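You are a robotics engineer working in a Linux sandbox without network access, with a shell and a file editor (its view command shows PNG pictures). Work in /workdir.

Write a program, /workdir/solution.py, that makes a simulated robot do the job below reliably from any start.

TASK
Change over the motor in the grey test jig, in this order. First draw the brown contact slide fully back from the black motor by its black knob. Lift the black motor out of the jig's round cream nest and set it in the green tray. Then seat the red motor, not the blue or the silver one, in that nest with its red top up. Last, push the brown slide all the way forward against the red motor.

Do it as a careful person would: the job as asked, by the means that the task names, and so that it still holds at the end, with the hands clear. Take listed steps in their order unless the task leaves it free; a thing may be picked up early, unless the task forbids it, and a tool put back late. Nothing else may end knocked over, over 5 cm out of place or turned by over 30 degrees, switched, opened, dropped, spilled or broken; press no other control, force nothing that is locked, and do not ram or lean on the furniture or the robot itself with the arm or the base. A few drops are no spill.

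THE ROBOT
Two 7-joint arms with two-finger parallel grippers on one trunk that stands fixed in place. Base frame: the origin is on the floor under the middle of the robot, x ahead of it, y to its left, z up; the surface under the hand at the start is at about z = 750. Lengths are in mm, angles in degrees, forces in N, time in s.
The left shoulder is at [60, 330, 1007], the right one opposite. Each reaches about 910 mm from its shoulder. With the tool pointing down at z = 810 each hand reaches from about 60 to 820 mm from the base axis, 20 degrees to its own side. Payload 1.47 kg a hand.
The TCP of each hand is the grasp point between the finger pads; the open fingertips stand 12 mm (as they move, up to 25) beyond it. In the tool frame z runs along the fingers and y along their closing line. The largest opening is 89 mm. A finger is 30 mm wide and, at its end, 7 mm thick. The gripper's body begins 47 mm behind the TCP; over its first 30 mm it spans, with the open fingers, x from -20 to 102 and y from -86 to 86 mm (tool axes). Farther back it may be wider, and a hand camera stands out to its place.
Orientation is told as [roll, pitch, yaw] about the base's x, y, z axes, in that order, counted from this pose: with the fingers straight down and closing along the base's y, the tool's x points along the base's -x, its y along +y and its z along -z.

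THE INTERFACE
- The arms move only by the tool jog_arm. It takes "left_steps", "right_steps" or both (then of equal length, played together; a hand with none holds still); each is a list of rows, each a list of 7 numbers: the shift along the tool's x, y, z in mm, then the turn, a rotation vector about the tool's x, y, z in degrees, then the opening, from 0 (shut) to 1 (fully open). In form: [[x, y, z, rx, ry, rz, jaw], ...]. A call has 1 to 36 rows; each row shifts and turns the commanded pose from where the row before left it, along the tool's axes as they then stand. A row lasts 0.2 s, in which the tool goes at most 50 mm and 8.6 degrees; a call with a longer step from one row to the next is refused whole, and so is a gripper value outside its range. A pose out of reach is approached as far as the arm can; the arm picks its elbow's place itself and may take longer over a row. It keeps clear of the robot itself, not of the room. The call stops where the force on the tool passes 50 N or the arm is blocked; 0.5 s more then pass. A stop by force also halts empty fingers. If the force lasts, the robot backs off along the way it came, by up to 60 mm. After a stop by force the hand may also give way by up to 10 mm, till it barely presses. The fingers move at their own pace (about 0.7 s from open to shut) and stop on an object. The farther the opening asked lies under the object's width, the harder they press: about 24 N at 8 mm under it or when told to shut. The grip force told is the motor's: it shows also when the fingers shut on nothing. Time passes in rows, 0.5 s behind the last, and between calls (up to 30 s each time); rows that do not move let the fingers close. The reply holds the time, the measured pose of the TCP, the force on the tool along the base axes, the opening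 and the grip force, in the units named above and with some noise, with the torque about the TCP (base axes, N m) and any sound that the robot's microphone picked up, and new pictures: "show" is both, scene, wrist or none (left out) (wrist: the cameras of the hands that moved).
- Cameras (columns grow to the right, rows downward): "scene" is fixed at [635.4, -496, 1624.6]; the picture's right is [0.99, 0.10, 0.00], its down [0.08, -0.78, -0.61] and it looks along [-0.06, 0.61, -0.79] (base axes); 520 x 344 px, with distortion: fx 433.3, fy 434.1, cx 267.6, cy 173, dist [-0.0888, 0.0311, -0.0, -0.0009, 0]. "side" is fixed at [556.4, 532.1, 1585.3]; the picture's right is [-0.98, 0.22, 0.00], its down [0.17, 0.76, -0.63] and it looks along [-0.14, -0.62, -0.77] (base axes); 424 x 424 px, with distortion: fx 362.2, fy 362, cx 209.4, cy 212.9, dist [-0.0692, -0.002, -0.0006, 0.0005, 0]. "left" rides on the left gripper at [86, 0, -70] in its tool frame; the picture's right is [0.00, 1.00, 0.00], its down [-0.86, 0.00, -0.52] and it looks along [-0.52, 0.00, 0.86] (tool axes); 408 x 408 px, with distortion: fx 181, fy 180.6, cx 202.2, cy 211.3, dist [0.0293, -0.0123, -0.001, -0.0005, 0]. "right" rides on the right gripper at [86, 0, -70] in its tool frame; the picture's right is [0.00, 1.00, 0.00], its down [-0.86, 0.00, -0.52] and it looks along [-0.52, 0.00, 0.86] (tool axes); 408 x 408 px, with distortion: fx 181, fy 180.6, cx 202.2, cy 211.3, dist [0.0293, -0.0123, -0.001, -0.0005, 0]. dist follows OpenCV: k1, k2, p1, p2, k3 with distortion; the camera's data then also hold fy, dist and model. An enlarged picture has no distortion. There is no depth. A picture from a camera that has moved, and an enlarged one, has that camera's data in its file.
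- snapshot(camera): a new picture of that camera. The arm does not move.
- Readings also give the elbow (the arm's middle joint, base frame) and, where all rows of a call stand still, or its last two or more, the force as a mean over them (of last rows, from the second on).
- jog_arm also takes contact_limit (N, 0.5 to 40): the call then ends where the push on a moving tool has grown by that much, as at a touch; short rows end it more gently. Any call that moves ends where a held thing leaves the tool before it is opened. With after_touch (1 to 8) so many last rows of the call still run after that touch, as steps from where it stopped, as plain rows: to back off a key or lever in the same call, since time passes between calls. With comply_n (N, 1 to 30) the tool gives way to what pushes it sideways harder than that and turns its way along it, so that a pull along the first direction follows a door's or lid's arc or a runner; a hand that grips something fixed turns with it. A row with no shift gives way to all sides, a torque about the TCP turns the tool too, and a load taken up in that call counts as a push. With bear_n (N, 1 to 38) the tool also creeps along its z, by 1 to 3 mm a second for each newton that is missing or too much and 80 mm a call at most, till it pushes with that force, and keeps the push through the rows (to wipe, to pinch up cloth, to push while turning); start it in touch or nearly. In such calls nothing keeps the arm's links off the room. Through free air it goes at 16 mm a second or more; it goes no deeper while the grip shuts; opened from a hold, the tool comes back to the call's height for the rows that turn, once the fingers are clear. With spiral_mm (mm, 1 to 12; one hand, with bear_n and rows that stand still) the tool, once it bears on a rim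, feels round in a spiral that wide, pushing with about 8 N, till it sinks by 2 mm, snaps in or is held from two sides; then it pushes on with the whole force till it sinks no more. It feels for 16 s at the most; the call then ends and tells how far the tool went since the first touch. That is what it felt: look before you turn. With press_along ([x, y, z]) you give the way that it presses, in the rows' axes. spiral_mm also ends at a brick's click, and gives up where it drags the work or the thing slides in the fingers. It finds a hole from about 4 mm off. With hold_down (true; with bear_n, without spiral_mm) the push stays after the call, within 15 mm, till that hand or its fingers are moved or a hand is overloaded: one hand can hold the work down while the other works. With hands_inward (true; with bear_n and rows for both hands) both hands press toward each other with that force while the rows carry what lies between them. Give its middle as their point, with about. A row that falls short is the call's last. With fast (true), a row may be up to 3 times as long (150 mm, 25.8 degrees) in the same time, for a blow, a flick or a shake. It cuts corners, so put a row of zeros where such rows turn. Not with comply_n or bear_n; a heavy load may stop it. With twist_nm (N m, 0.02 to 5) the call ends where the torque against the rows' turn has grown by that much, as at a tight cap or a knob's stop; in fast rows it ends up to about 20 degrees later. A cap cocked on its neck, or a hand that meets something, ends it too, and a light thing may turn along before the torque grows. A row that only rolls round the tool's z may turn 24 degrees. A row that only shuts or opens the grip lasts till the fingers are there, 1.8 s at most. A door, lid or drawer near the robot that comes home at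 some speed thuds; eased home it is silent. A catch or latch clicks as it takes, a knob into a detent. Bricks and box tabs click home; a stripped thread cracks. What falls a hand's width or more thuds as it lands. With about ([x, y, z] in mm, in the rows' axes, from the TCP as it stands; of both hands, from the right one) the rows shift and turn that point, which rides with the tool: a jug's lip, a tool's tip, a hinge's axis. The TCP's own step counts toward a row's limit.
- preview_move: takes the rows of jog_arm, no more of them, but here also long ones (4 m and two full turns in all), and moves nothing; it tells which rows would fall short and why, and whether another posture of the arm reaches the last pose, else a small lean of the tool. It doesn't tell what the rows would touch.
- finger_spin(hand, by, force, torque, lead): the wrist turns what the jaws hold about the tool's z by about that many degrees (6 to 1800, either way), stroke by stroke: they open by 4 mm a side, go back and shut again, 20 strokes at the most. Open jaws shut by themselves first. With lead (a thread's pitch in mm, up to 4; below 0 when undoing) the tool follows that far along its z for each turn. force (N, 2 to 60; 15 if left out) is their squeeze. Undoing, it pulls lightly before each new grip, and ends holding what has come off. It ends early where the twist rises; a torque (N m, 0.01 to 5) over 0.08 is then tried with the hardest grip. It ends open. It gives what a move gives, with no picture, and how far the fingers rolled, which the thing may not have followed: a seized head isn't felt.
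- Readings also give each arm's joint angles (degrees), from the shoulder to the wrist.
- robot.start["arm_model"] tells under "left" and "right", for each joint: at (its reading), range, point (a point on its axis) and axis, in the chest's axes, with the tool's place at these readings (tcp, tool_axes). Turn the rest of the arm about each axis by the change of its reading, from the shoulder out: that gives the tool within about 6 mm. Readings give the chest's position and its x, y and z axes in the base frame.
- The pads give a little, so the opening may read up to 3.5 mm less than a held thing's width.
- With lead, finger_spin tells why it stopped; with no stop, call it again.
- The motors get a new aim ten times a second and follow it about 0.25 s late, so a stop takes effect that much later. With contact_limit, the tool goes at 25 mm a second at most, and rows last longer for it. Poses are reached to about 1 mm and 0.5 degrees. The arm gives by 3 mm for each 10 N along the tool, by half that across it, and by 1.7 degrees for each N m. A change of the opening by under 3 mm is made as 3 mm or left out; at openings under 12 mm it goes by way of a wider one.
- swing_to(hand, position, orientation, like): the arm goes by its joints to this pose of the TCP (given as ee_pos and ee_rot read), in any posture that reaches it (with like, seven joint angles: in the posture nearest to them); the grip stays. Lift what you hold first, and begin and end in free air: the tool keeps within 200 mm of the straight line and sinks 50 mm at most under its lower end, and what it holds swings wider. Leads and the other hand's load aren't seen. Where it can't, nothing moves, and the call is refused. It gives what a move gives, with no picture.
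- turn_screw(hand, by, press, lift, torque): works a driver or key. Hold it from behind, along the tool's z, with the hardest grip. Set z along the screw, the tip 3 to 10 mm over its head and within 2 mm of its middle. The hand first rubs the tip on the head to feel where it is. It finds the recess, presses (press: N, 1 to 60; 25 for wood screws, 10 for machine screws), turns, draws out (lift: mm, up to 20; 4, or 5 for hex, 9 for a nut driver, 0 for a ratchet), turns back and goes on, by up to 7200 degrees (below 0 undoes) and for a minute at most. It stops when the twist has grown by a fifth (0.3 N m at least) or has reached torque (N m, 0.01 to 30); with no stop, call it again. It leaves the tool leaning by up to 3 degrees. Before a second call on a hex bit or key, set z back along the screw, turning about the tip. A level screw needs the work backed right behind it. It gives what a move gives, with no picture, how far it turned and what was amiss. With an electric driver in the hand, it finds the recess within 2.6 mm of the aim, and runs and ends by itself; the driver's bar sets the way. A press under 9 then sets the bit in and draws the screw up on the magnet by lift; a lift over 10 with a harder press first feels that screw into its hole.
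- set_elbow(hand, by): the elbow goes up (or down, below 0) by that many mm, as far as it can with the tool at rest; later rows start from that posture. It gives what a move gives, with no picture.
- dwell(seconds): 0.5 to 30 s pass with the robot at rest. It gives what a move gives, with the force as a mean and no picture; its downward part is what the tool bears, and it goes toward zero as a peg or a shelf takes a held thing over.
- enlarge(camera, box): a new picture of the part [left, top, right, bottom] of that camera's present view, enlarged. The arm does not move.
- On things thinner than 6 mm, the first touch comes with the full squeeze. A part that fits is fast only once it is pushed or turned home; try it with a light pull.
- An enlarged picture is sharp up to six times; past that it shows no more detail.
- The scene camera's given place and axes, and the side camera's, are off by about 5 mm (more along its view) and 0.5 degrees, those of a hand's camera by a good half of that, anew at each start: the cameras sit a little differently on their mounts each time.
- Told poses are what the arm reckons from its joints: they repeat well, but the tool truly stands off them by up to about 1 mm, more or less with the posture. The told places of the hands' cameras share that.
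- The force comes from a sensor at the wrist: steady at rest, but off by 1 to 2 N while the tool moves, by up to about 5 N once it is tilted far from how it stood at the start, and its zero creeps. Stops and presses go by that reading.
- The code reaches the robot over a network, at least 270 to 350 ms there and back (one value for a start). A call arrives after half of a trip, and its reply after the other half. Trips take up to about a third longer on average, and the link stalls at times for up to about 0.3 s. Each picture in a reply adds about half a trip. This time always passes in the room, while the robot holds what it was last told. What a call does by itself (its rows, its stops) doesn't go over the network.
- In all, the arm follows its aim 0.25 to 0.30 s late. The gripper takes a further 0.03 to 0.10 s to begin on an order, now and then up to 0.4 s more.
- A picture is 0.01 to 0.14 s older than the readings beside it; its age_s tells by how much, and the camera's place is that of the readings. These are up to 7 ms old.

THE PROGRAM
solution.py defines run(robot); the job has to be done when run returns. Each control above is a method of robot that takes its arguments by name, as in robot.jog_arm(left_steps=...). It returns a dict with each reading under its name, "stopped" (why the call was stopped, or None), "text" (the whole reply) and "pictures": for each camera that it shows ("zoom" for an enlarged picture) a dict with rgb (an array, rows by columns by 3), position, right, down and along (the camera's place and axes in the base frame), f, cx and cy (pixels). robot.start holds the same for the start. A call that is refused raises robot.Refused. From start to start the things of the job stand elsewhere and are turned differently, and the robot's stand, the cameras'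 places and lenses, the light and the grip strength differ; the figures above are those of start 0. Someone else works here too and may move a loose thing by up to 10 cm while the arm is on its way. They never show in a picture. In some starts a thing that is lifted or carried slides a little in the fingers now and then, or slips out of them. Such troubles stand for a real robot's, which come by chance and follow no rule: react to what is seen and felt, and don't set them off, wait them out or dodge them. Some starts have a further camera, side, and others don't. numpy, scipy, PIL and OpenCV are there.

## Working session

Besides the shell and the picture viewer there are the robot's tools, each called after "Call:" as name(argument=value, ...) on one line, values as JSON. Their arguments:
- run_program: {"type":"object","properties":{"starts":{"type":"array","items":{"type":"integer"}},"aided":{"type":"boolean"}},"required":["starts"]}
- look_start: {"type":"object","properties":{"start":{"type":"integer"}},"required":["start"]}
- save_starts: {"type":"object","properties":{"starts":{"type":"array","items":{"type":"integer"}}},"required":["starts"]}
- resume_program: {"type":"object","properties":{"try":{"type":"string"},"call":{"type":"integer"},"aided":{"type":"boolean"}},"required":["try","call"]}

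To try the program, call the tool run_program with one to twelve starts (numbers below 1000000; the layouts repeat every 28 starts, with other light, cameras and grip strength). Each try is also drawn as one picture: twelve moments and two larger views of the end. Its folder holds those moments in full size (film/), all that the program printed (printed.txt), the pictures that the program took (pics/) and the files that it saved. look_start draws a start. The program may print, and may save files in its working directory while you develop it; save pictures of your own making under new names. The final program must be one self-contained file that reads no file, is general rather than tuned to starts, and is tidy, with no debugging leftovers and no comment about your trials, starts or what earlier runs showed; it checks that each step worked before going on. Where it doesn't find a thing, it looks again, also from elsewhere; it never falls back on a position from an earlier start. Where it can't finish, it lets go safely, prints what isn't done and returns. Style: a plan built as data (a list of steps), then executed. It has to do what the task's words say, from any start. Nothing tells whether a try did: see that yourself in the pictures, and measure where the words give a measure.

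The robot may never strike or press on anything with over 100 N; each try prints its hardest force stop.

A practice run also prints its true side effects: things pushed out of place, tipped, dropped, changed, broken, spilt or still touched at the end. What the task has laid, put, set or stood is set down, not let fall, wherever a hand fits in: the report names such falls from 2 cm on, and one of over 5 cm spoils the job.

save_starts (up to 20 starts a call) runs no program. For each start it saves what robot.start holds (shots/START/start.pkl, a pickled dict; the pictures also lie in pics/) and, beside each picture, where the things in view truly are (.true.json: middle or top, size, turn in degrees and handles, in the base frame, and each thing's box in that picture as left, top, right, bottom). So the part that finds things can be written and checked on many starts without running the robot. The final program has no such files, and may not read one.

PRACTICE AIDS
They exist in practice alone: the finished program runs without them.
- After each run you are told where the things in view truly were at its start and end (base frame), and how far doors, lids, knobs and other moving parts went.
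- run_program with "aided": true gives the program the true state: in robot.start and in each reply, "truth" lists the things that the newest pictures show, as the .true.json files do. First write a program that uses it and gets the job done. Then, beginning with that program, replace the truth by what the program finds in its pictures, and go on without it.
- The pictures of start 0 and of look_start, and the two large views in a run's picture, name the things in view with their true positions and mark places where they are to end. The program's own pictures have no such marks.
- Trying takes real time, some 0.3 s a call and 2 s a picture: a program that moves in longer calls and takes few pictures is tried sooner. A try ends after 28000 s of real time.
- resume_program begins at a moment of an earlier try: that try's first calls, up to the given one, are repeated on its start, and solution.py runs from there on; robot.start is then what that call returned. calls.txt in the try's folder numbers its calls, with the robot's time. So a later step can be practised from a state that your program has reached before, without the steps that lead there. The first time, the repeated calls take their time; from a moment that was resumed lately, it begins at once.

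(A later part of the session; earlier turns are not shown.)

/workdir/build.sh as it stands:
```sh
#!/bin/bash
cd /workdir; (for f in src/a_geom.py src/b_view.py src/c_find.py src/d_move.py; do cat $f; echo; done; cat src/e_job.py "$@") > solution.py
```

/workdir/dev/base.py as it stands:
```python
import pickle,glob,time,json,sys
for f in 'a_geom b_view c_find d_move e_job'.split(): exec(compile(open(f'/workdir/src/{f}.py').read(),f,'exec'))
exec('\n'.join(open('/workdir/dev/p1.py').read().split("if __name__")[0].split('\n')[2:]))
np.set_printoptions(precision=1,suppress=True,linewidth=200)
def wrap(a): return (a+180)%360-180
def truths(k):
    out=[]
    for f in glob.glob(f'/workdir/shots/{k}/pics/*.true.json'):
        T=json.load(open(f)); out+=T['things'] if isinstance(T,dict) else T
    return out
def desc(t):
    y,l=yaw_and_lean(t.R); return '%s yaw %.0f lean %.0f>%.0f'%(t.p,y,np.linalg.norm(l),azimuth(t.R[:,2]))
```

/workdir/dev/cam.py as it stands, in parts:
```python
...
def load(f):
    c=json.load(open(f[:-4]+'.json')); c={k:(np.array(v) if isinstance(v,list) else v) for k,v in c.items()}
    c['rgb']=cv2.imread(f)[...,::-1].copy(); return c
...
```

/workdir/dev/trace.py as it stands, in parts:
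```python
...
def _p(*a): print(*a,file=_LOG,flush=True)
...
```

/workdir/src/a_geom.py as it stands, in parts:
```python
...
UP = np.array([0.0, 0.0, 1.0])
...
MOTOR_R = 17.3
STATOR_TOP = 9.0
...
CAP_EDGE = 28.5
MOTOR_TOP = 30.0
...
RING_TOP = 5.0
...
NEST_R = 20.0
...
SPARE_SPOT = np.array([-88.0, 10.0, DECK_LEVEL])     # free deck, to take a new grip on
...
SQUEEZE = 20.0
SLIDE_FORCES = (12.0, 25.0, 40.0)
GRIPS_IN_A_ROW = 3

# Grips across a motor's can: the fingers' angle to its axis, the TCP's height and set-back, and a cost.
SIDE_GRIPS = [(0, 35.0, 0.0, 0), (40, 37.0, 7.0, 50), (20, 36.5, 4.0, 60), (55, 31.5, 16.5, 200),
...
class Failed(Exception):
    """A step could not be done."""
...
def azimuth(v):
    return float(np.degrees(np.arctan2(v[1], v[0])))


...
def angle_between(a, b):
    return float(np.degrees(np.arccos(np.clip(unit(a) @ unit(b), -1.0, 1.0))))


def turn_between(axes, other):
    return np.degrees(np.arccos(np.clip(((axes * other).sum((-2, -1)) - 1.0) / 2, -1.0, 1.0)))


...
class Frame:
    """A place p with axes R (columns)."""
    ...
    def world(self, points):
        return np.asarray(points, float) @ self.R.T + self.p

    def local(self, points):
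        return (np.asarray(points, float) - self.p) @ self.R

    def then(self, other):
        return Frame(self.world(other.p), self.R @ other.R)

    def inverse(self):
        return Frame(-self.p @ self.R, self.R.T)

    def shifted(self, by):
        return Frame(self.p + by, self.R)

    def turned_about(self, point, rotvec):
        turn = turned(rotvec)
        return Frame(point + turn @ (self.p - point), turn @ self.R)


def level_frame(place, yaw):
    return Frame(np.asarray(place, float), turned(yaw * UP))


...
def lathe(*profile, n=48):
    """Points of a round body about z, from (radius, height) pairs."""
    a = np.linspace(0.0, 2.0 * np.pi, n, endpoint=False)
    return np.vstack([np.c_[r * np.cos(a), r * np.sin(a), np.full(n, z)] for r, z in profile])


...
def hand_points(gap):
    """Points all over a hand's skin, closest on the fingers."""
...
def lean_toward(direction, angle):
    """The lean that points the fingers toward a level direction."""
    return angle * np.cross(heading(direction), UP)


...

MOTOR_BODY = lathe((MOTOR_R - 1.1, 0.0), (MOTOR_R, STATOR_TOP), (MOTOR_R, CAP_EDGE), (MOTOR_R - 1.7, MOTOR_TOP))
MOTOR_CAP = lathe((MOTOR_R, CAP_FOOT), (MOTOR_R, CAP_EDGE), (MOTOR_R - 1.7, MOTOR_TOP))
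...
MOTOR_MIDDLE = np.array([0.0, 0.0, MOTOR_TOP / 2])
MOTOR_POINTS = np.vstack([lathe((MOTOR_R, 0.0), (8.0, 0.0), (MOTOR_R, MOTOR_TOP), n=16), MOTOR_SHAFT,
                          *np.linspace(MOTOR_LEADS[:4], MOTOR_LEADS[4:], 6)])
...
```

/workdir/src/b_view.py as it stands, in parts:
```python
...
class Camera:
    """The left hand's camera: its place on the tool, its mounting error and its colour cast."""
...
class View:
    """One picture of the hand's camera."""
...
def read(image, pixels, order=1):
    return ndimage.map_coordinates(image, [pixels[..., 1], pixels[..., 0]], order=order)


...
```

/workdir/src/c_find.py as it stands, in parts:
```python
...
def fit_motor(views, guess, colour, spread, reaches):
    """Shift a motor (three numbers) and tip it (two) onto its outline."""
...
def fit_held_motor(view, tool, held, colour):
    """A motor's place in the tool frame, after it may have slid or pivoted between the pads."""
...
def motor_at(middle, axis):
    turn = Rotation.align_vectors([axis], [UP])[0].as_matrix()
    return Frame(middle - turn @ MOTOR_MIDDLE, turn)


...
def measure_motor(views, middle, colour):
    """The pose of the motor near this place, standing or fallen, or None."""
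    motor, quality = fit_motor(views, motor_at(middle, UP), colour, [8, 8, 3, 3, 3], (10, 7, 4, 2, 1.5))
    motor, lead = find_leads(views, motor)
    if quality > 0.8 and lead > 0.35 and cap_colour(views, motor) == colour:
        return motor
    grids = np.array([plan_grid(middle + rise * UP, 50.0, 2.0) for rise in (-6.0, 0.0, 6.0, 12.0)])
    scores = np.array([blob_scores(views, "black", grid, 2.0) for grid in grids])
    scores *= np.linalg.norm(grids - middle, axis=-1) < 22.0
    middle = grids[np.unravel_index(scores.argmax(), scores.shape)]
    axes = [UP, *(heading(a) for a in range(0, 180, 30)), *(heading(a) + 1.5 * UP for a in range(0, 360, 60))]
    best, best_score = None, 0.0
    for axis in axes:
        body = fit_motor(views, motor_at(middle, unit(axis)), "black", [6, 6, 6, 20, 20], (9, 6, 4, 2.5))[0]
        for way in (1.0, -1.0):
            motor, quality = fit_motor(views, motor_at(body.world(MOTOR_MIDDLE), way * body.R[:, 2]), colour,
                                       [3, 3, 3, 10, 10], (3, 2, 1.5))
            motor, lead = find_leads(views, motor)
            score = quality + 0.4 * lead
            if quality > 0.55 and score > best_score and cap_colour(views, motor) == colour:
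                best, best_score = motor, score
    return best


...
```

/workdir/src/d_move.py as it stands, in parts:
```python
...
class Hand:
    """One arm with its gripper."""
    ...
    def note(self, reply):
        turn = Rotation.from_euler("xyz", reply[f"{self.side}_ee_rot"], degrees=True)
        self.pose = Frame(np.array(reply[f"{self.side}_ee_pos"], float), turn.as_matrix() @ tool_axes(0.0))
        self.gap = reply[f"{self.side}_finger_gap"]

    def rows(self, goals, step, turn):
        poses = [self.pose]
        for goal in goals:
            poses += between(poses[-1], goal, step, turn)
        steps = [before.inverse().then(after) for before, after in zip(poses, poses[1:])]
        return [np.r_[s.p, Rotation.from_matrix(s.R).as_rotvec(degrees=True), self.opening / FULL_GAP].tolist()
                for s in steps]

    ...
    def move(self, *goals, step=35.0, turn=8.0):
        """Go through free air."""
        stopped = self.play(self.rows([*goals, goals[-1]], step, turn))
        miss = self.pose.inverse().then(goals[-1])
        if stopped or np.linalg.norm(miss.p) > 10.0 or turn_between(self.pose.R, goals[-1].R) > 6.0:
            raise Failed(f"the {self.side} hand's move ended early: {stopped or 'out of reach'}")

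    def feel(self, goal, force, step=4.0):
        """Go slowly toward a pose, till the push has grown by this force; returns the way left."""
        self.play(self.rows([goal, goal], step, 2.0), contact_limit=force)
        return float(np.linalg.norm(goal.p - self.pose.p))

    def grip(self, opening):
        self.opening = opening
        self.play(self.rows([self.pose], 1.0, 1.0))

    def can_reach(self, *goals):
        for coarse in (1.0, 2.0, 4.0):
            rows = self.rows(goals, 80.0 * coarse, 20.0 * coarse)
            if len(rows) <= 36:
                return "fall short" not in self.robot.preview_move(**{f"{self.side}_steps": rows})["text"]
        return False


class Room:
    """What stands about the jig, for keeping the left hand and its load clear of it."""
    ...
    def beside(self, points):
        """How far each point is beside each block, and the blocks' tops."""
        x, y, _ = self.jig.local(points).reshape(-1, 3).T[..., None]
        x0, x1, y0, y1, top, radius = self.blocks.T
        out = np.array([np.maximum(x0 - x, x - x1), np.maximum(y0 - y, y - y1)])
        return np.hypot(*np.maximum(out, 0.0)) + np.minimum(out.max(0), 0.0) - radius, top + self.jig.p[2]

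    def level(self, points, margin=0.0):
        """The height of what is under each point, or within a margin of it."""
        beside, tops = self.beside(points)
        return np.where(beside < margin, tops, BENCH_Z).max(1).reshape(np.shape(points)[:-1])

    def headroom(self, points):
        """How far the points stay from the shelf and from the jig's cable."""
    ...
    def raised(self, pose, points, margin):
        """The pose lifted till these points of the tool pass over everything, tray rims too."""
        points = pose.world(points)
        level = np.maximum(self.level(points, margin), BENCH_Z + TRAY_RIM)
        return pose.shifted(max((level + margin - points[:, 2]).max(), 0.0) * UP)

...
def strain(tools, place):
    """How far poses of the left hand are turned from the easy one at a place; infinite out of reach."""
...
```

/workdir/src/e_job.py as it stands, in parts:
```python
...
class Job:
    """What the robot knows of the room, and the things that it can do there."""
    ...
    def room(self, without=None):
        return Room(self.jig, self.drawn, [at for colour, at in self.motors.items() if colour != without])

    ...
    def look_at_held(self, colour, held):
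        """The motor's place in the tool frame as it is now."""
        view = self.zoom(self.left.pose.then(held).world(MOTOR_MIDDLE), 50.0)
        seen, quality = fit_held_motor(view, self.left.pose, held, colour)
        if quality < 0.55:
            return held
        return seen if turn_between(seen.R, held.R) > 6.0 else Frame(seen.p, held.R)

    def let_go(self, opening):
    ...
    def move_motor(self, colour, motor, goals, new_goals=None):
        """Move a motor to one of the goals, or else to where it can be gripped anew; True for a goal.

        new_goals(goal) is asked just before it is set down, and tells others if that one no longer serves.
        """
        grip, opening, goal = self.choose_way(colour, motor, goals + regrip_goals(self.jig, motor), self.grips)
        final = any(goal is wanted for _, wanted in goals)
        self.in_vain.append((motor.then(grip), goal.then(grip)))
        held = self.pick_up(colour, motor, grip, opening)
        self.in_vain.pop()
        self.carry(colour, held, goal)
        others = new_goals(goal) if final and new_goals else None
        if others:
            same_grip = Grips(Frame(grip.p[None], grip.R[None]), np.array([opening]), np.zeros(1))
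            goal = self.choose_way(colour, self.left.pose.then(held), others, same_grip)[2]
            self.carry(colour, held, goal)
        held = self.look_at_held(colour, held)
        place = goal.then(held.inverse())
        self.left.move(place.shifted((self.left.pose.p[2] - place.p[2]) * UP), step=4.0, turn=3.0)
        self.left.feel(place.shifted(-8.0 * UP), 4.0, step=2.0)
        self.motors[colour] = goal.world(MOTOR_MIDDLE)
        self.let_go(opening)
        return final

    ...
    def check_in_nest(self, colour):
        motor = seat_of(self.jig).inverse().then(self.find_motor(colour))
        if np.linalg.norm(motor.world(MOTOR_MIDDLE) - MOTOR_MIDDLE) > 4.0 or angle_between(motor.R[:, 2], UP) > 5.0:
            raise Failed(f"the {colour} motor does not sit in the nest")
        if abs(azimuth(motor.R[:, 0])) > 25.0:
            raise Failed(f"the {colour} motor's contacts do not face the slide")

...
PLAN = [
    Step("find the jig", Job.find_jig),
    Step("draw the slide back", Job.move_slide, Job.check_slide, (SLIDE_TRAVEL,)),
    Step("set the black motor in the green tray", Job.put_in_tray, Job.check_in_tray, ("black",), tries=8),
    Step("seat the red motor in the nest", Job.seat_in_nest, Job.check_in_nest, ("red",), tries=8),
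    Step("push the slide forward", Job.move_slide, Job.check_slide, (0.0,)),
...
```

View /workdir/dev/m.png

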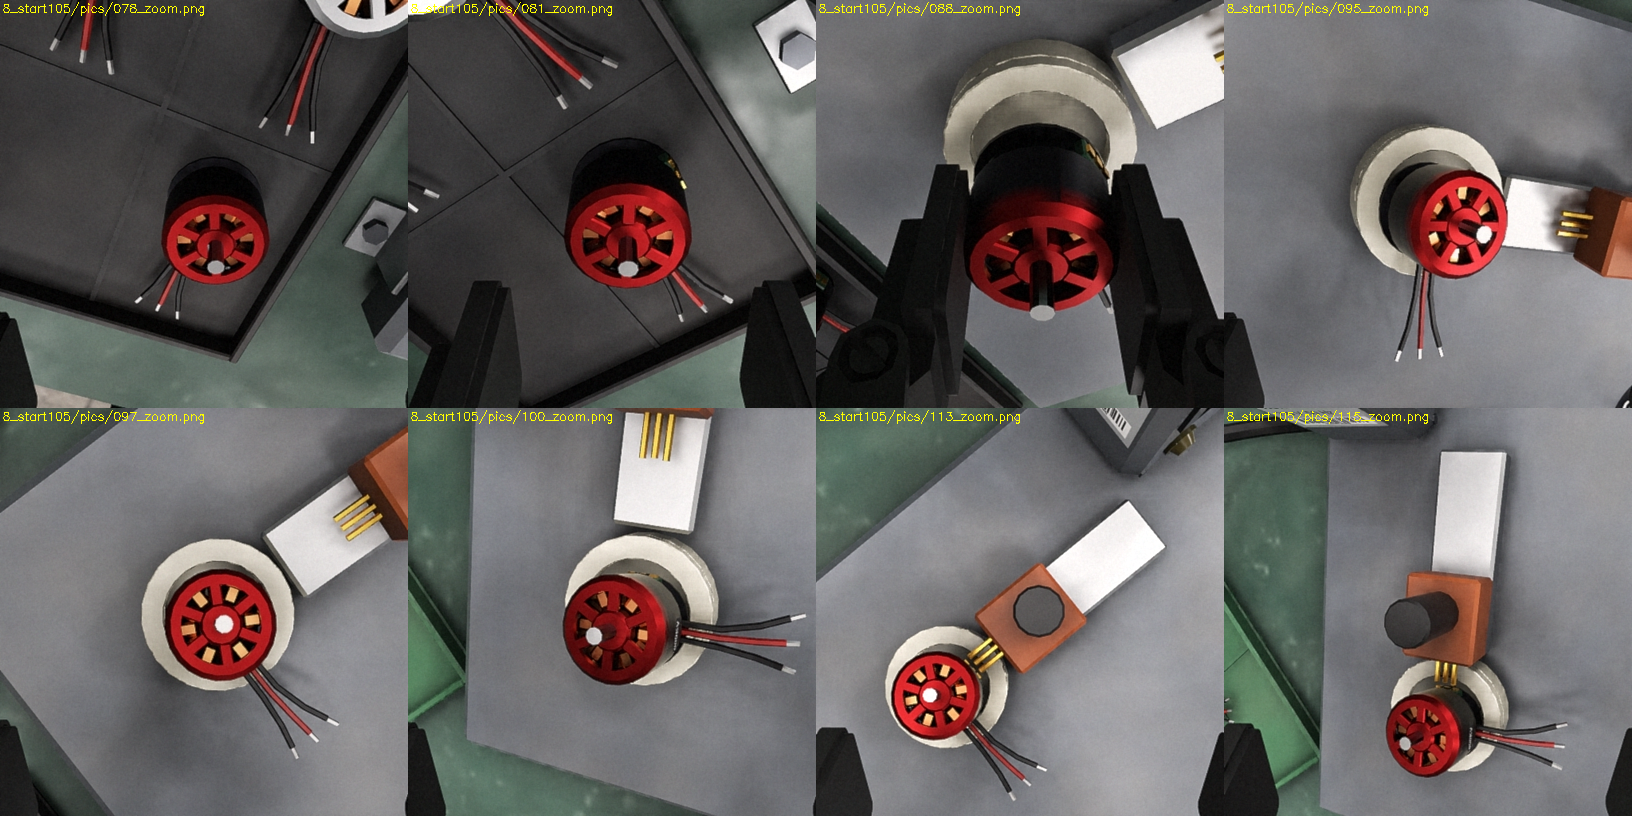

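```bash
cd /workdir && cat >> dev/base.py <<'EOF'
def loadk(f):
    d=pickle.load(open(f,'rb')); cam=Camera.__new__(Camera); cam.on_tool=Frame(*d['on_tool'][1:]); cam.error=d['error']; cam.gains=np.ones(3,np.float32)
    def un(x):
        if isinstance(x,tuple) and isinstance(x[0],str) and x[0]=='F': return Frame(*x[1:])
        if isinstance(x,tuple) and isinstance(x[0],str) and x[0]=='Room':
            r=Room.__new__(Room); r.jig=Frame(x[1],x[2]); r.blocks=x[3]; return r
        return x
    return [View(p,cam,g) for p,g in zip(d['pics'],d['gaps'])],[un(a) for a in d['args']],d['truth']
def mot(m): return 'None' if m is None else '%s tilt %.1f>%.0f lead %.0f'%(m.world(MOTOR_MIDDLE),angle_between(m.R[:,2],UP),azimuth(m.R[:,2]),azimuth(m.R[:,0]))
EOF
cat > dev/p6.py <<'EOF'
exec(open('/workdir/dev/base.py').read())
MOTOR_BODY = lathe((MOTOR_R - 0.3, 0.0), (MOTOR_R, STATOR_TOP), (MOTOR_R, CAP_EDGE), (MOTOR_R - 1.7, MOTOR_TOP))
for d in sorted(glob.glob('runs/00[78]_*')):
    V,(mid,col),_=loadk(d+'/k12_measure_motor.pkl'); o=[]
    for sp,re in (([8,8,3,3,3],(10,7,4,2,1.5)),([8,8,5,10,10],(10,7,4,2,1.5,1.5,1,1))):
        m,q=fit_motor(V,motor_at(mid,UP),col,sp,re); o.append('%s %.1f q%.2f'%(m.world(MOTOR_MIDDLE)-mid,angle_between(m.R[:,2],UP),q))
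    V,(tool,held,col),_=loadk(d+'/k11_fit_held_motor.pkl')
    for fr in (0,1):
        if fr: V[0].free[:]=1
        h,q=fit_held_motor(V[0],tool,held,col); o.append('held %s top %s %.1f q%.2f'%(h.p-held.p,h.world(30*UP)-held.world(30*UP),np.degrees(h.R[0,2]),q))
    print(d[-4:],*o,sep=' | ')
EOF
python3 dev/p6.py
```

```text
rt10 | [-1.4 -0.4 -0.4] 1.3 q0.93 | [-0.8 -0.8 -0.2] 5.0 q0.94 | held [ 0.1 -0.4 -1.2] top [ 2.  -0.4 -1.1] 3.6 q0.91 | held [ 0.  -0.5 -0.8] top [ 1.2 -0.5 -0.8] 2.3 q0.70
rt17 | [-1.   0.5 -0.3] 2.5 q0.97 | [-0.9  0.5 -0.3] 2.8 q0.98 | held [-0.5 -0.2 -0.3] top [ 1.9 -0.2 -0.2] 4.7 q0.89 | held [-0.8 -0.3  0.1] top [ 1.4 -0.3  0.2] 4.4 q0.70
art9 | [-0.7 -0.3 -0.2] 0.8 q0.92 | [-0.7 -0.4 -0.2] 1.7 q0.97 | held [-0.1  0.2 -0.9] top [ 2.   0.2 -0.9] 4.0 q0.93 | held [-0.5  0.1 -0.4] top [ 1.3  0.1 -0.3] 3.3 q0.70
t100 | [-1.1  0.1  0.4] 0.8 q0.89 | [-1.2  0.   0.4] 1.1 q0.93 | held [-0.1  0.4  0.5] top [2.5 0.4 0.6] 4.9 q0.85 | held [-0.5  0.4  1. ] top [1.9 0.4 1.1] 4.6 q0.72
t101 | [0.1 0.5 0.1] 2.4 q0.99 | [0.2 0.5 0.1] 2.9 q0.98 | held [-0.4 -0.1 -0.6] top [ 2.  -0.1 -0.5] 4.7 q0.92 | held [-0.6  0.  -0.3] top [ 1.6  0.  -0.2] 4.1 q0.76
t102 | [-0.8  0.7 -0.1] 2.8 q0.96 | [-0.9  0.8 -0.1] 3.6 q0.95 | held [ 0.3  0.2 -0.9] top [ 1.7  0.2 -0.9] 2.7 q0.93 | held [-0.   0.2 -0.5] top [ 1.2  0.2 -0.5] 2.4 q0.70
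t103 | [-1.2  0.9 -0.1] 0.6 q0.99 | [-1.3  0.9 -0.1] 0.8 q1.00 | held [-0.3  0.1 -1.2] top [ 2.1  0.1 -1.1] 4.4 q0.93 | held [-0.6  0.2 -0.8] top [ 1.6  0.2 -0.7] 4.1 q0.68
t104 | [-0.4  0.7  0.4] 2.2 q0.98 | [-0.4  0.8  0.4] 2.9 q0.98 | held [-0.5 -0.1 -0.3] top [ 2.  -0.1 -0.2] 4.8 q0.89 | held [-0.8 -0.2 -0. ] top [ 1.6 -0.2  0.1] 4.6 q0.73
t105 | [-0.6 -0.1  1.5] 4.0 q1.00 | [-1.1  0.2  1.7] 7.0 q1.00 | held [ 0.3  0.1 -1.1] top [ 2.3  0.1 -1.1] 3.9 q0.89 | held [ 0.2  0.1 -0.9] top [ 2.   0.1 -0.8] 3.5 q0.74
t106 | [-0.6  0.6 -0.1] 1.6 q0.99 | [-0.5  0.6 -0.1] 2.1 q1.00 | held [ 0.3  0.3 -1.2] top [ 2.6  0.3 -1.1] 4.4 q0.91 | held [-0.1  0.3 -0.7] top [ 2.   0.3 -0.7] 4.0 q0.74
t107 | [-0.3  0.6  0.4] 0.5 q0.98 | [-0.3  0.7  0.4] 1.3 q0.98 | held [-0.3  0.1 -0.5] top [ 1.9  0.1 -0.4] 4.3 q0.91 | held [-0.7  0.1  0.1] top [1.3 0.1 0.1] 3.8 q0.71
```

```bash
cd /workdir && sed -n '84,93p' runs/008_start105/calls.txt | cut -c1-170; cat > dev/p6.py <<'EOF'
exec(open('/workdir/dev/base.py').read())
for foot,capfoot,edge in ((0.3,26,28.5),(0.3,25,28.5),(0.3,24,28),(0.3,24.5,27.5)):
  MOTOR_BODY = lathe((MOTOR_R - foot, 0.0), (MOTOR_R, STATOR_TOP), (MOTOR_R, edge), (MOTOR_R - 2.3, MOTOR_TOP))
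  MOTOR_CAP = lathe((MOTOR_R, capfoot), (MOTOR_R, edge), (MOTOR_R - 2.3, MOTOR_TOP)); R=[]
  for d in sorted(glob.glob('runs/00[78]_*')):
    V,(mid,col),_=loadk(d+'/k12_measure_motor.pkl'); o=[]
    B,(mid0,_),_=loadk(d+'/k04_measure_motor.pkl')
    for vs,c in ((B,'black'),(V,'black'),(V,'red')):
        m,q=fit_motor(vs,motor_at(mid,UP),c,[8,8,5,8,8],(6,4,2,1.5,1.5)); o+=[(m.world(MOTOR_MIDDLE)-mid)[2],angle_between(m.R[:,2],UP)]
    V,(tool,held,col),_=loadk(d+'/k11_fit_held_motor.pkl')
    h,q=fit_held_motor(V[0],tool,held,col); o+=[*(h.p-held.p)[::2],np.degrees(h.R[0,2])]; R.append(o)
  print(foot,capfoot,edge); print(np.array(R).T)
EOF
python3 dev/p6.py
```

```text
84 178.6 s jog_arm
85 180.1 s jog_arm
86 185.4 s jog_arm
87 189.1 s jog_arm
88 189.5 s enlarge
89 192.7 s jog_arm
90 193.1 s enlarge
91 197.4 s jog_arm
92 198.7 s jog_arm
0.3 26 28.5
[[-0.2 -0.2 -0.2  0.1 -0.  -0.8 -0.   0.3 -0.4 -0.2  0.4]
 [ 2.1  1.5  1.5  2.3  2.   5.   0.8  1.8  0.9  1.1  2.3]
 [-0.3 -0.3  0.1  0.6 -0.  -0.6  0.1  0.6  2.  -0.1  0.6]
 [ 1.   2.4  2.   3.6  1.8  3.4  1.1  3.   8.4  2.5  2.6]
 [-0.3 -0.3 -0.2  0.4  0.1 -0.1 -0.1  0.4  1.7 -0.   0.4]
 [ 2.1  2.8  1.2  1.2  2.8  3.8  0.8  2.8  7.3  2.2  1.1]
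 [ 0.1 -0.5 -0.1 -0.1 -0.4  0.3 -0.2 -0.5  0.4  0.3 -0.3]
 [-1.2 -0.3 -1.   0.5 -0.6 -0.9 -1.2 -0.3 -1.2 -1.2 -0.4]
 [ 3.7  4.7  4.1  5.   4.7  2.7  4.5  4.8  3.9  4.4  4.3]]
0.3 25 28.5
[[-0.2 -0.2 -0.2  0.1 -0.  -0.8 -0.   0.3 -0.4 -0.2  0.4]
 [ 2.1  1.5  1.5  2.3  2.   5.   0.8  1.8  0.9  1.1  2.3]
 [-0.3 -0.3  0.1  0.6 -0.  -0.6  0.1  0.6  2.  -0.1  0.6]
 [ 1.   2.4  2.   3.6  1.8  3.4  1.1  3.   8.4  2.5  2.6]
 [-0.4 -0.2 -0.2  0.6  0.2  0.2 -0.1  0.7  1.8  0.1  0.4]
 [ 1.2  4.3  2.3  3.7  4.   5.7  2.3  4.8  7.9  3.6  1.5]
 [ 0.4 -0.4  0.1  0.1 -0.4  0.4 -0.2 -0.4  0.6  0.5 -0.1]
 [-1.2 -0.3 -0.9  0.5 -0.5 -0.9 -1.1 -0.2 -1.2 -1.2 -0.4]
 [ 2.3  3.6  2.6  3.4  3.3  1.4  3.4  3.5  2.6  3.   2.7]]
0.3 24 28
[[ 0.3  0.3  0.3  0.6  0.4 -0.3  0.5  0.8  0.1  0.3  0.9]
 [ 1.8  1.6  1.6  2.8  2.3  5.6  2.2  2.   2.   1.7  2.1]
 [ 0.2  0.1  0.6  1.1  0.5 -0.   0.6  1.   2.5  0.4  1.1]
 [ 1.   2.6  2.   3.2  1.9  2.8  1.2  3.   8.4  3.2  1.5]
 [ 0.2  0.4  0.3  1.2  0.8  0.8  0.4  1.3  2.4  0.7  0.8]
 [ 1.5  5.4  2.6  5.3  5.3  6.8  2.3  5.3  8.4  4.7  1.4]
 [ 0.9  0.3  0.7  0.8  0.3  1.2  0.5  0.2  1.2  1.1  0.5]
 [-1.8 -1.  -1.6 -0.1 -1.2 -1.8 -1.8 -0.9 -1.9 -1.9 -1.1]
 [ 0.8  2.2  1.5  2.   1.8  0.1  2.1  2.4  1.3  1.9  1.6]]
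0.3 24.5 27.5
[[ 0.7  0.8  0.8  1.1  0.9  0.2  1.   1.3  0.6  0.8  1.4]
 [ 1.3  2.1  2.1  2.6  2.5  5.5  2.3  1.8  2.   1.5  1.8]
 [ 0.8  0.7  1.1  1.5  1.   0.5  1.1  1.6  2.9  0.9  1.6]
 [ 4.1  2.2  2.   2.   2.   2.6  1.7  3.   8.2  3.2  2.1]
 [ 0.7  0.7  0.8  1.5  1.2  1.1  0.9  1.6  2.7  1.   1.4]
 [ 1.7  3.7  2.   2.   3.5  4.7  1.5  4.1  7.9  2.9  1.4]
 [ 1.   0.3  0.7  0.7  0.3  1.2  0.5  0.3  1.2  1.1  0.5]
 [-2.  -1.2 -1.9 -0.3 -1.5 -1.9 -2.  -1.2 -2.1 -2.  -1.4]
 [ 1.8  3.   2.5  3.1  2.9  0.9  2.6  3.1  2.   2.5  2.5]]
```

```bash
cd /workdir && grep -n ' 14[3-6]\.' runs/008_start105/calls.txt; cat > dev/h1.py <<'EOF'

def run(robot):
    L=Hand(robot,'left'); L.opening=SQUEEZE
    def spiral(tag,**k):
        p=L.pose.p; t=L._t
        r=robot.jog_arm(left_steps=L.rows([L.pose]*2,1,1),**k); L.note(r)
        print(tag,p,'->',L.pose.p,'dt %.1f'%(L._t-t),r['left_force'],r['stopped'],'|',[l for l in r['text'].split('\n') if not l.startswith(('left_','right_','chest','clock'))])
    spiral('rim',bear_n=6,spiral_mm=5)
    spiral('inside',bear_n=6,spiral_mm=5)
    R=L.pose.R
    for d in ([4.5,0],[0,-4.5],[-4,4]):
        L.move(Frame(np.array([565,-30,L.pose.p[2]+1]),R),step=2)
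        L.move(Frame(np.array([565,-30,848.]),R),Frame(np.array([565+d[0],-30+d[1],848.]),R),step=4)
        L.feel(L.pose.shifted(-22*UP),4,step=2)
        spiral(str(d),bear_n=6,spiral_mm=6)
    robot.enlarge(camera='left',box=[110,150,300,340])
    L.grip(50)
EOF
./build.sh dev/trace.py dev/h1.py
```

```text
70:70 145.1 s jog_arm
71:71 146.4 s jog_arm
```

Call:
resume_program(try="008_start105", call=70, aided=true)

```text
start 105: the program ran to its end; ended at 218 s after 16 calls; force stops 0; side effects: none; picture: runs/009_start105/film.png
truly, at the start (base frame, mm): run test jig contact slide middle [565.0, -80.0, 815.0], slid to 36.0 (shut 0.0, open 36.0); nutless brushless motor middle [546.0, -30.0, 802.0], turned -90.0 degrees; tested motor tray top [795.0, 33.0, 754.0], turned 42.0 degrees; nutless brushless motor middle [416.0, 135.0, 758.0], turned -96.0 degrees; run test jig nest top [565.0, -30.0, 797.0], turned -90.0 degrees; run test jig throttle dial middle [460.0, -190.0, 798.0], turned to 0.0 degrees (shut 0.0, open 150.0); motor rotor middle [435.0, 133.0, 774.0], turned to 0.0 degrees (shut 0.0, open 360.0); motor rotor middle [524.0, 129.0, 774.0], turned to 0.0 degrees (shut 0.0, open 360.0); motor rotor middle [522.0, 192.0, 774.0], turned to 0.0 degrees (shut 0.0, open 360.0); motor rotor middle [565.0, -30.0, 817.0], turned to 0.0 degrees (shut 0.0, open 360.0); untested motor tray middle [460.0, 162.0, 757.0], turned -90.0 degrees; nutless brushless motor middle [505.0, 127.0, 758.0], turned -85.0 degrees; nutless brushless motor middle [503.0, 192.0, 758.0], turned -91.0 degrees; clip lead middle [362.0, -370.0, 725.0]; clip lead middle [371.0, -382.0, 726.0]; clip lead middle [382.0, -397.0, 729.0]
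truly, at the end (base frame, mm): run test jig contact slide middle [565.0, -116.0, 815.0], slid to -0.0 (shut 0.0, open 36.0); nutless brushless motor middle [776.0, 32.0, 759.0], turned -79.0 degrees; tested motor tray top [795.0, 33.0, 754.0], turned 42.0 degrees; nutless brushless motor middle [577.0, -43.0, 802.0], turned 50.0 degrees; run test jig nest top [565.0, -30.0, 797.0], turned -90.0 degrees; motor rotor middle [563.0, -31.0, 817.0], turned to -131.8 degrees (shut 0.0, open 360.0); motor rotor middle [524.0, 129.0, 774.0], turned to 0.0 degrees (shut 0.0, open 360.0); nutless brushless motor middle [505.0, 127.0, 758.0], turned -85.0 degrees; run test jig throttle dial middle [460.0, -190.0, 798.0], turned to 0.0 degrees (shut 0.0, open 150.0); untested motor tray middle [460.0, 162.0, 757.0], turned -90.0 degrees; motor rotor middle [522.0, 192.0, 774.0], turned to 0.0 degrees (shut 0.0, open 360.0); nutless brushless motor middle [503.0, 192.0, 758.0], turned -91.0 degrees; motor rotor middle [794.0, 35.0, 774.0], turned to 1.0 degrees (shut 0.0, open 360.0); tested motor tray middle [795.0, 33.0, 757.0], turned 42.0 degrees; clip lead middle [382.0, -397.0, 729.0]; clip lead middle [371.0, -382.0, 726.0]
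truly, parts that move: run test jig contact slide slides from 0 (shut) to 36 (open) mm: 36 at the start, -0 to 36 on the way, -0 at the end; run test jig throttle dial turns from 0 (shut) to 150 (open) degrees: 0 at the start, 0 to 0 on the way, 0 at the end; motor rotor turns from 0 (shut) to 360 (open) degrees: 0 at the start, 0 to 0 on the way, 0 at the end; motor rotor turns from 0 (shut) to 360 (open) degrees: 0 at the start, 0 to 0 on the way, 0 at the end; motor rotor turns from 0 (shut) to 360 (open) degrees: 0 at the start, 0 to 0 on the way, 0 at the end; motor rotor turns from 0 (shut) to 360 (open) degrees: 0 at the start, 0 to 0 on the way, 0 at the end; motor rotor turns from 0 (shut) to 360 (open) degrees: 0.3 at the start, 0.3 to 0.3 on the way, 0.3 at the end; motor rotor turns from 0 (shut) to 360 (open) degrees: 0.3 at the start, 0.3 to 0.3 on the way, 0.3 at the end
rim [562.5 -28.  838.4] -> [563.3 -32.7 832.8] dt 17.5 [7.6, 6.9, 3.6] None | ["left joints allow a turn about the tool's z of: [200.0, -200.0]", 'the left tool went since the first touch: [0.6, -4.6, -5.5]']
inside [563.3 -32.7 832.8] -> [561.9 -28.6 832.6] dt 17.1 [6.9, -4.3, 4.3] None | ["left joints allow a turn about the tool's z of: [210.0, -200.0]", 'the left tool went since the first touch: [-1.4, 4.0, -0.2]']
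[4.5, 0] [569.1 -30.4 837.4] -> [565.8 -29.8 832.3] dt 5.7 [0.5, -0.4, 0.5] stopped in row 2 (left hand): it sank and bears again, or is held from two sides; the commanded pose is now the measured one | ["left joints allow a turn about the tool's z of: [200.0, -200.0]", 'the left tool went since the first touch: [-2.7, -0.1, -5.1]', 'stopped in row 2 (left hand): it sank and bears again, or is held from two sides; the commanded pose is now the measured one']
[0, -4.5] [566.1 -34.2 837.2] -> [567.  -29.8 832.1] dt 6.5 [-0.4, -0.5, 1.2] stopped in row 2 (left hand): it sank and bears again, or is held from two sides; the commanded pose is now the measured one | ["left joints allow a turn about the tool's z of: [200.0, -200.0]", 'the left tool went since the first touch: [0.4, 4.8, -5.1]', 'stopped in row 2 (left hand): it sank and bears again, or is held from two sides; the commanded pose is now the measured one']
[-4, 4] [560.3 -26.9 837. ] -> [562.2 -30.2 831.8] dt 5.1 [0.2, -0.7, 0.9] stopped in row 2 (left hand): it sank and bears again, or is held from two sides; the commanded pose is now the measured one | ["left joints allow a turn about the tool's z of: [210.0, -200.0]", 'the left tool went since the first touch: [2.0, -3.0, -5.1]', 'stopped in row 2 (left hand): it sank and bears again, or is held from two sides; the commanded pose is now the measured one']
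```

```bash
cd /workdir && python3 - <<'EOF'
def sub(f,a,b):
    s=open(f).read(); assert s.count(a)==1,(a,s.count(a)); open(f,'w').write(s.replace(a,b))
A,C,D,E=['/workdir/src/%s.py'%n for n in ('a_geom','c_find','d_move','e_job')]
sub(A,"(MOTOR_R - 1.1, 0.0), (MOTOR_R, STATOR_TOP),","(MOTOR_R - 0.3, 0.0), (MOTOR_R, STATOR_TOP),")
sub(A,"GRIPS_IN_A_ROW = 3\n","GRIPS_IN_A_ROW = 3\nNEST_PROBES = [(0, 0), (3, 0), (-3, 0), (0, 3), (0, -3), (6, 0), (-6, 0), (0, 0)]  # along and across the pads\n")
sub(C,"[8, 8, 3, 3, 3], (10, 7, 4, 2, 1.5))","[8, 8, 5, 6, 6], (10, 7, 4, 2, 1.5, 1.5))")
sub(E,'''        if quality < 0.55:
            return held
        return seen if turn_between(seen.R, held.R) > 6.0 else Frame(seen.p, held.R)
''','''        if quality < 0.55 or np.linalg.norm(seen.p - held.p) < 2.0:
            return held
        return seen if turn_between(seen.R, held.R) > 9.0 else Frame(seen.p, held.R)

    def lower(self, place, probes):
        """Lower the held motor till it touches; while that is on a rim, lift it and try just beside."""
        across, heights = place.R[:, 1], []
        for x, y in probes:
            aim = place.shifted(x * np.cross(across, UP) + y * across)
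            if heights:
                self.left.move(self.left.pose.shifted((RING_TOP + 2.0) * UP), step=4.0)
            self.left.move(aim.shifted((self.left.pose.p[2] - aim.p[2]) * UP), step=4.0, turn=3.0)
            self.left.feel(aim.shifted(-10.0 * UP), 4.0, step=2.0)
            heights.append(self.left.pose.p[2] - place.p[2])
            if heights[-1] < max(0.5 * RING_TOP, max(heights) - 0.7 * RING_TOP):
                return
''')
sub(E,'''        held = self.look_at_held(colour, held)
        place = goal.then(held.inverse())
        self.left.move(place.shifted((self.left.pose.p[2] - place.p[2]) * UP), step=4.0, turn=3.0)
        self.left.feel(place.shifted(-8.0 * UP), 4.0, step=2.0)
''','''        in_nest = np.linalg.norm(goal.p - self.jig.p) < NEST_R
        self.lower(goal.then(self.look_at_held(colour, held).inverse()), NEST_PROBES if in_nest else [(0, 0)])
''')
sub(E,'''        if np.linalg.norm(motor.world(MOTOR_MIDDLE) - MOTOR_MIDDLE) > 4.0 or angle_between(motor.R[:, 2], UP) > 5.0:
''','''        foot = motor.world(lathe((MOTOR_R, 0.0)))
        if motor.R[2, 2] < 0.9 or np.linalg.norm(motor.p[:2]) > 5.0 or foot[:, 2].max() > RING_TOP / 2:
''')
EOF
cat > dev/ed.py <<'EOF'
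def sub(f,a,b):
    s=open(f).read(); assert s.count(a)==1,(a,s.count(a)); open(f,'w').write(s.replace(a,b))
def between_(f,a,b,new):
    s=open(f).read(); i=s.index(a); j=s.index(b,i); open(f,'w').write(s[:i]+new+s[j:])
A,B,C,D,E=['/workdir/src/%s.py'%n for n in ('a_geom','b_view','c_find','d_move','e_job')]
EOF
cat > dev/h2.py <<'EOF'

# ---- practice harness: lets go of the motor on purpose, to exercise the recovery
_run=run; _left={'black':3,'red':3}; _rng=None
_carry=Job.carry
def _bad_carry(s,colour,held,goal):
    final=np.linalg.norm((goal.p-s.jig.world(SPARE_SPOT))[:2])>50
    now=s.left.pose.then(held)
    if not(final and _left[colour]>0 and now.R[2,2]>.9): return _carry(s,colour,held,goal)
    _left[colour]-=1; room=s.room(colour); pts=np.vstack([hand_points(2*MOTOR_R),held.world(MOTOR_POINTS)])
    mode=_rng.choice(['tilt','tilt','edge','edge','any'])
    for i in range(3000):
        end=s.jig.local(s.tray.p) if colour=='black' else np.array([-130,163,0.])
        f=_rng.uniform(0,1); p=end*f+_rng.normal(0,15,3)
        if mode=='edge': p[0 if colour=='black' else 1]=_rng.uniform(86,96); p[1 if colour=='black' else 0]=_rng.uniform(-15,50)*(1 if colour=='black' else -2)
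        p=s.jig.world(p); p[2]=760
        m=level_frame(p,azimuth(now.R[:,0])+_rng.uniform(-100,100)*(1 if mode=='tilt' else .3))
        if mode=='tilt': m=m.turned_about(p,lean_toward(_rng.uniform(0,360),_rng.uniform(55,75)))
        t=room.raised(m.then(held.inverse()),pts,10)
        if strain(t,t.p)<120 and t.then(held).p[2]-room.level(p,20)<45 and room.headroom(t.world(pts))>10 and s.left.can_reach(t): break
    else: return _carry(s,colour,held,goal)
    _carry(s,colour,held,t.then(held)); _p('PRACTICE DROP',mode,colour,s.jig.local(s.left.pose.then(held).p))
    s.left.grip(70.); s.left.move(s.left.pose.shifted(40*UP)); s.left.grip(SQUEEZE)
    raise Failed('practice drop '+mode)
Job.carry=_bad_carry
def run(robot):
    global _rng
    _rng=np.random.default_rng(int(abs(robot.start['left_ee_pos'][0]*1e4+robot.start['pictures']['scene']['position'][0]*10)))
    class R:
        def __getattr__(s,n):
            f=getattr(robot,n)
            if n not in('enlarge','snapshot'): return f
            def g(**k):
                r=f(**k); T=r.get('truth') or []; _truth[0]=T['things'] if isinstance(T,dict) else T; return r
            return g
    mm=measure_motor
    def m2(v,mid,*a):
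        r=mm(v,mid,*a); c=[t for t in _truth[0] if t['name']=='motor rotor']
        if c:
            t=min(c,key=lambda t:np.linalg.norm(t['centre']-(mid if r is None else r.p)))
            _p('   TRUE',t['centre'],t['axis'],'' if r is None else 'err %s ang %.0f'%(r.world(20*UP)-t['centre'],angle_between(r.R[:,2],t['axis'])))
        return r
    globals()['measure_motor']=m2
    for st in PLAN: st.tries+=3
    _run(R())
EOF
./build.sh dev/trace.py dev/h2.py
```

```text
(no output)
```

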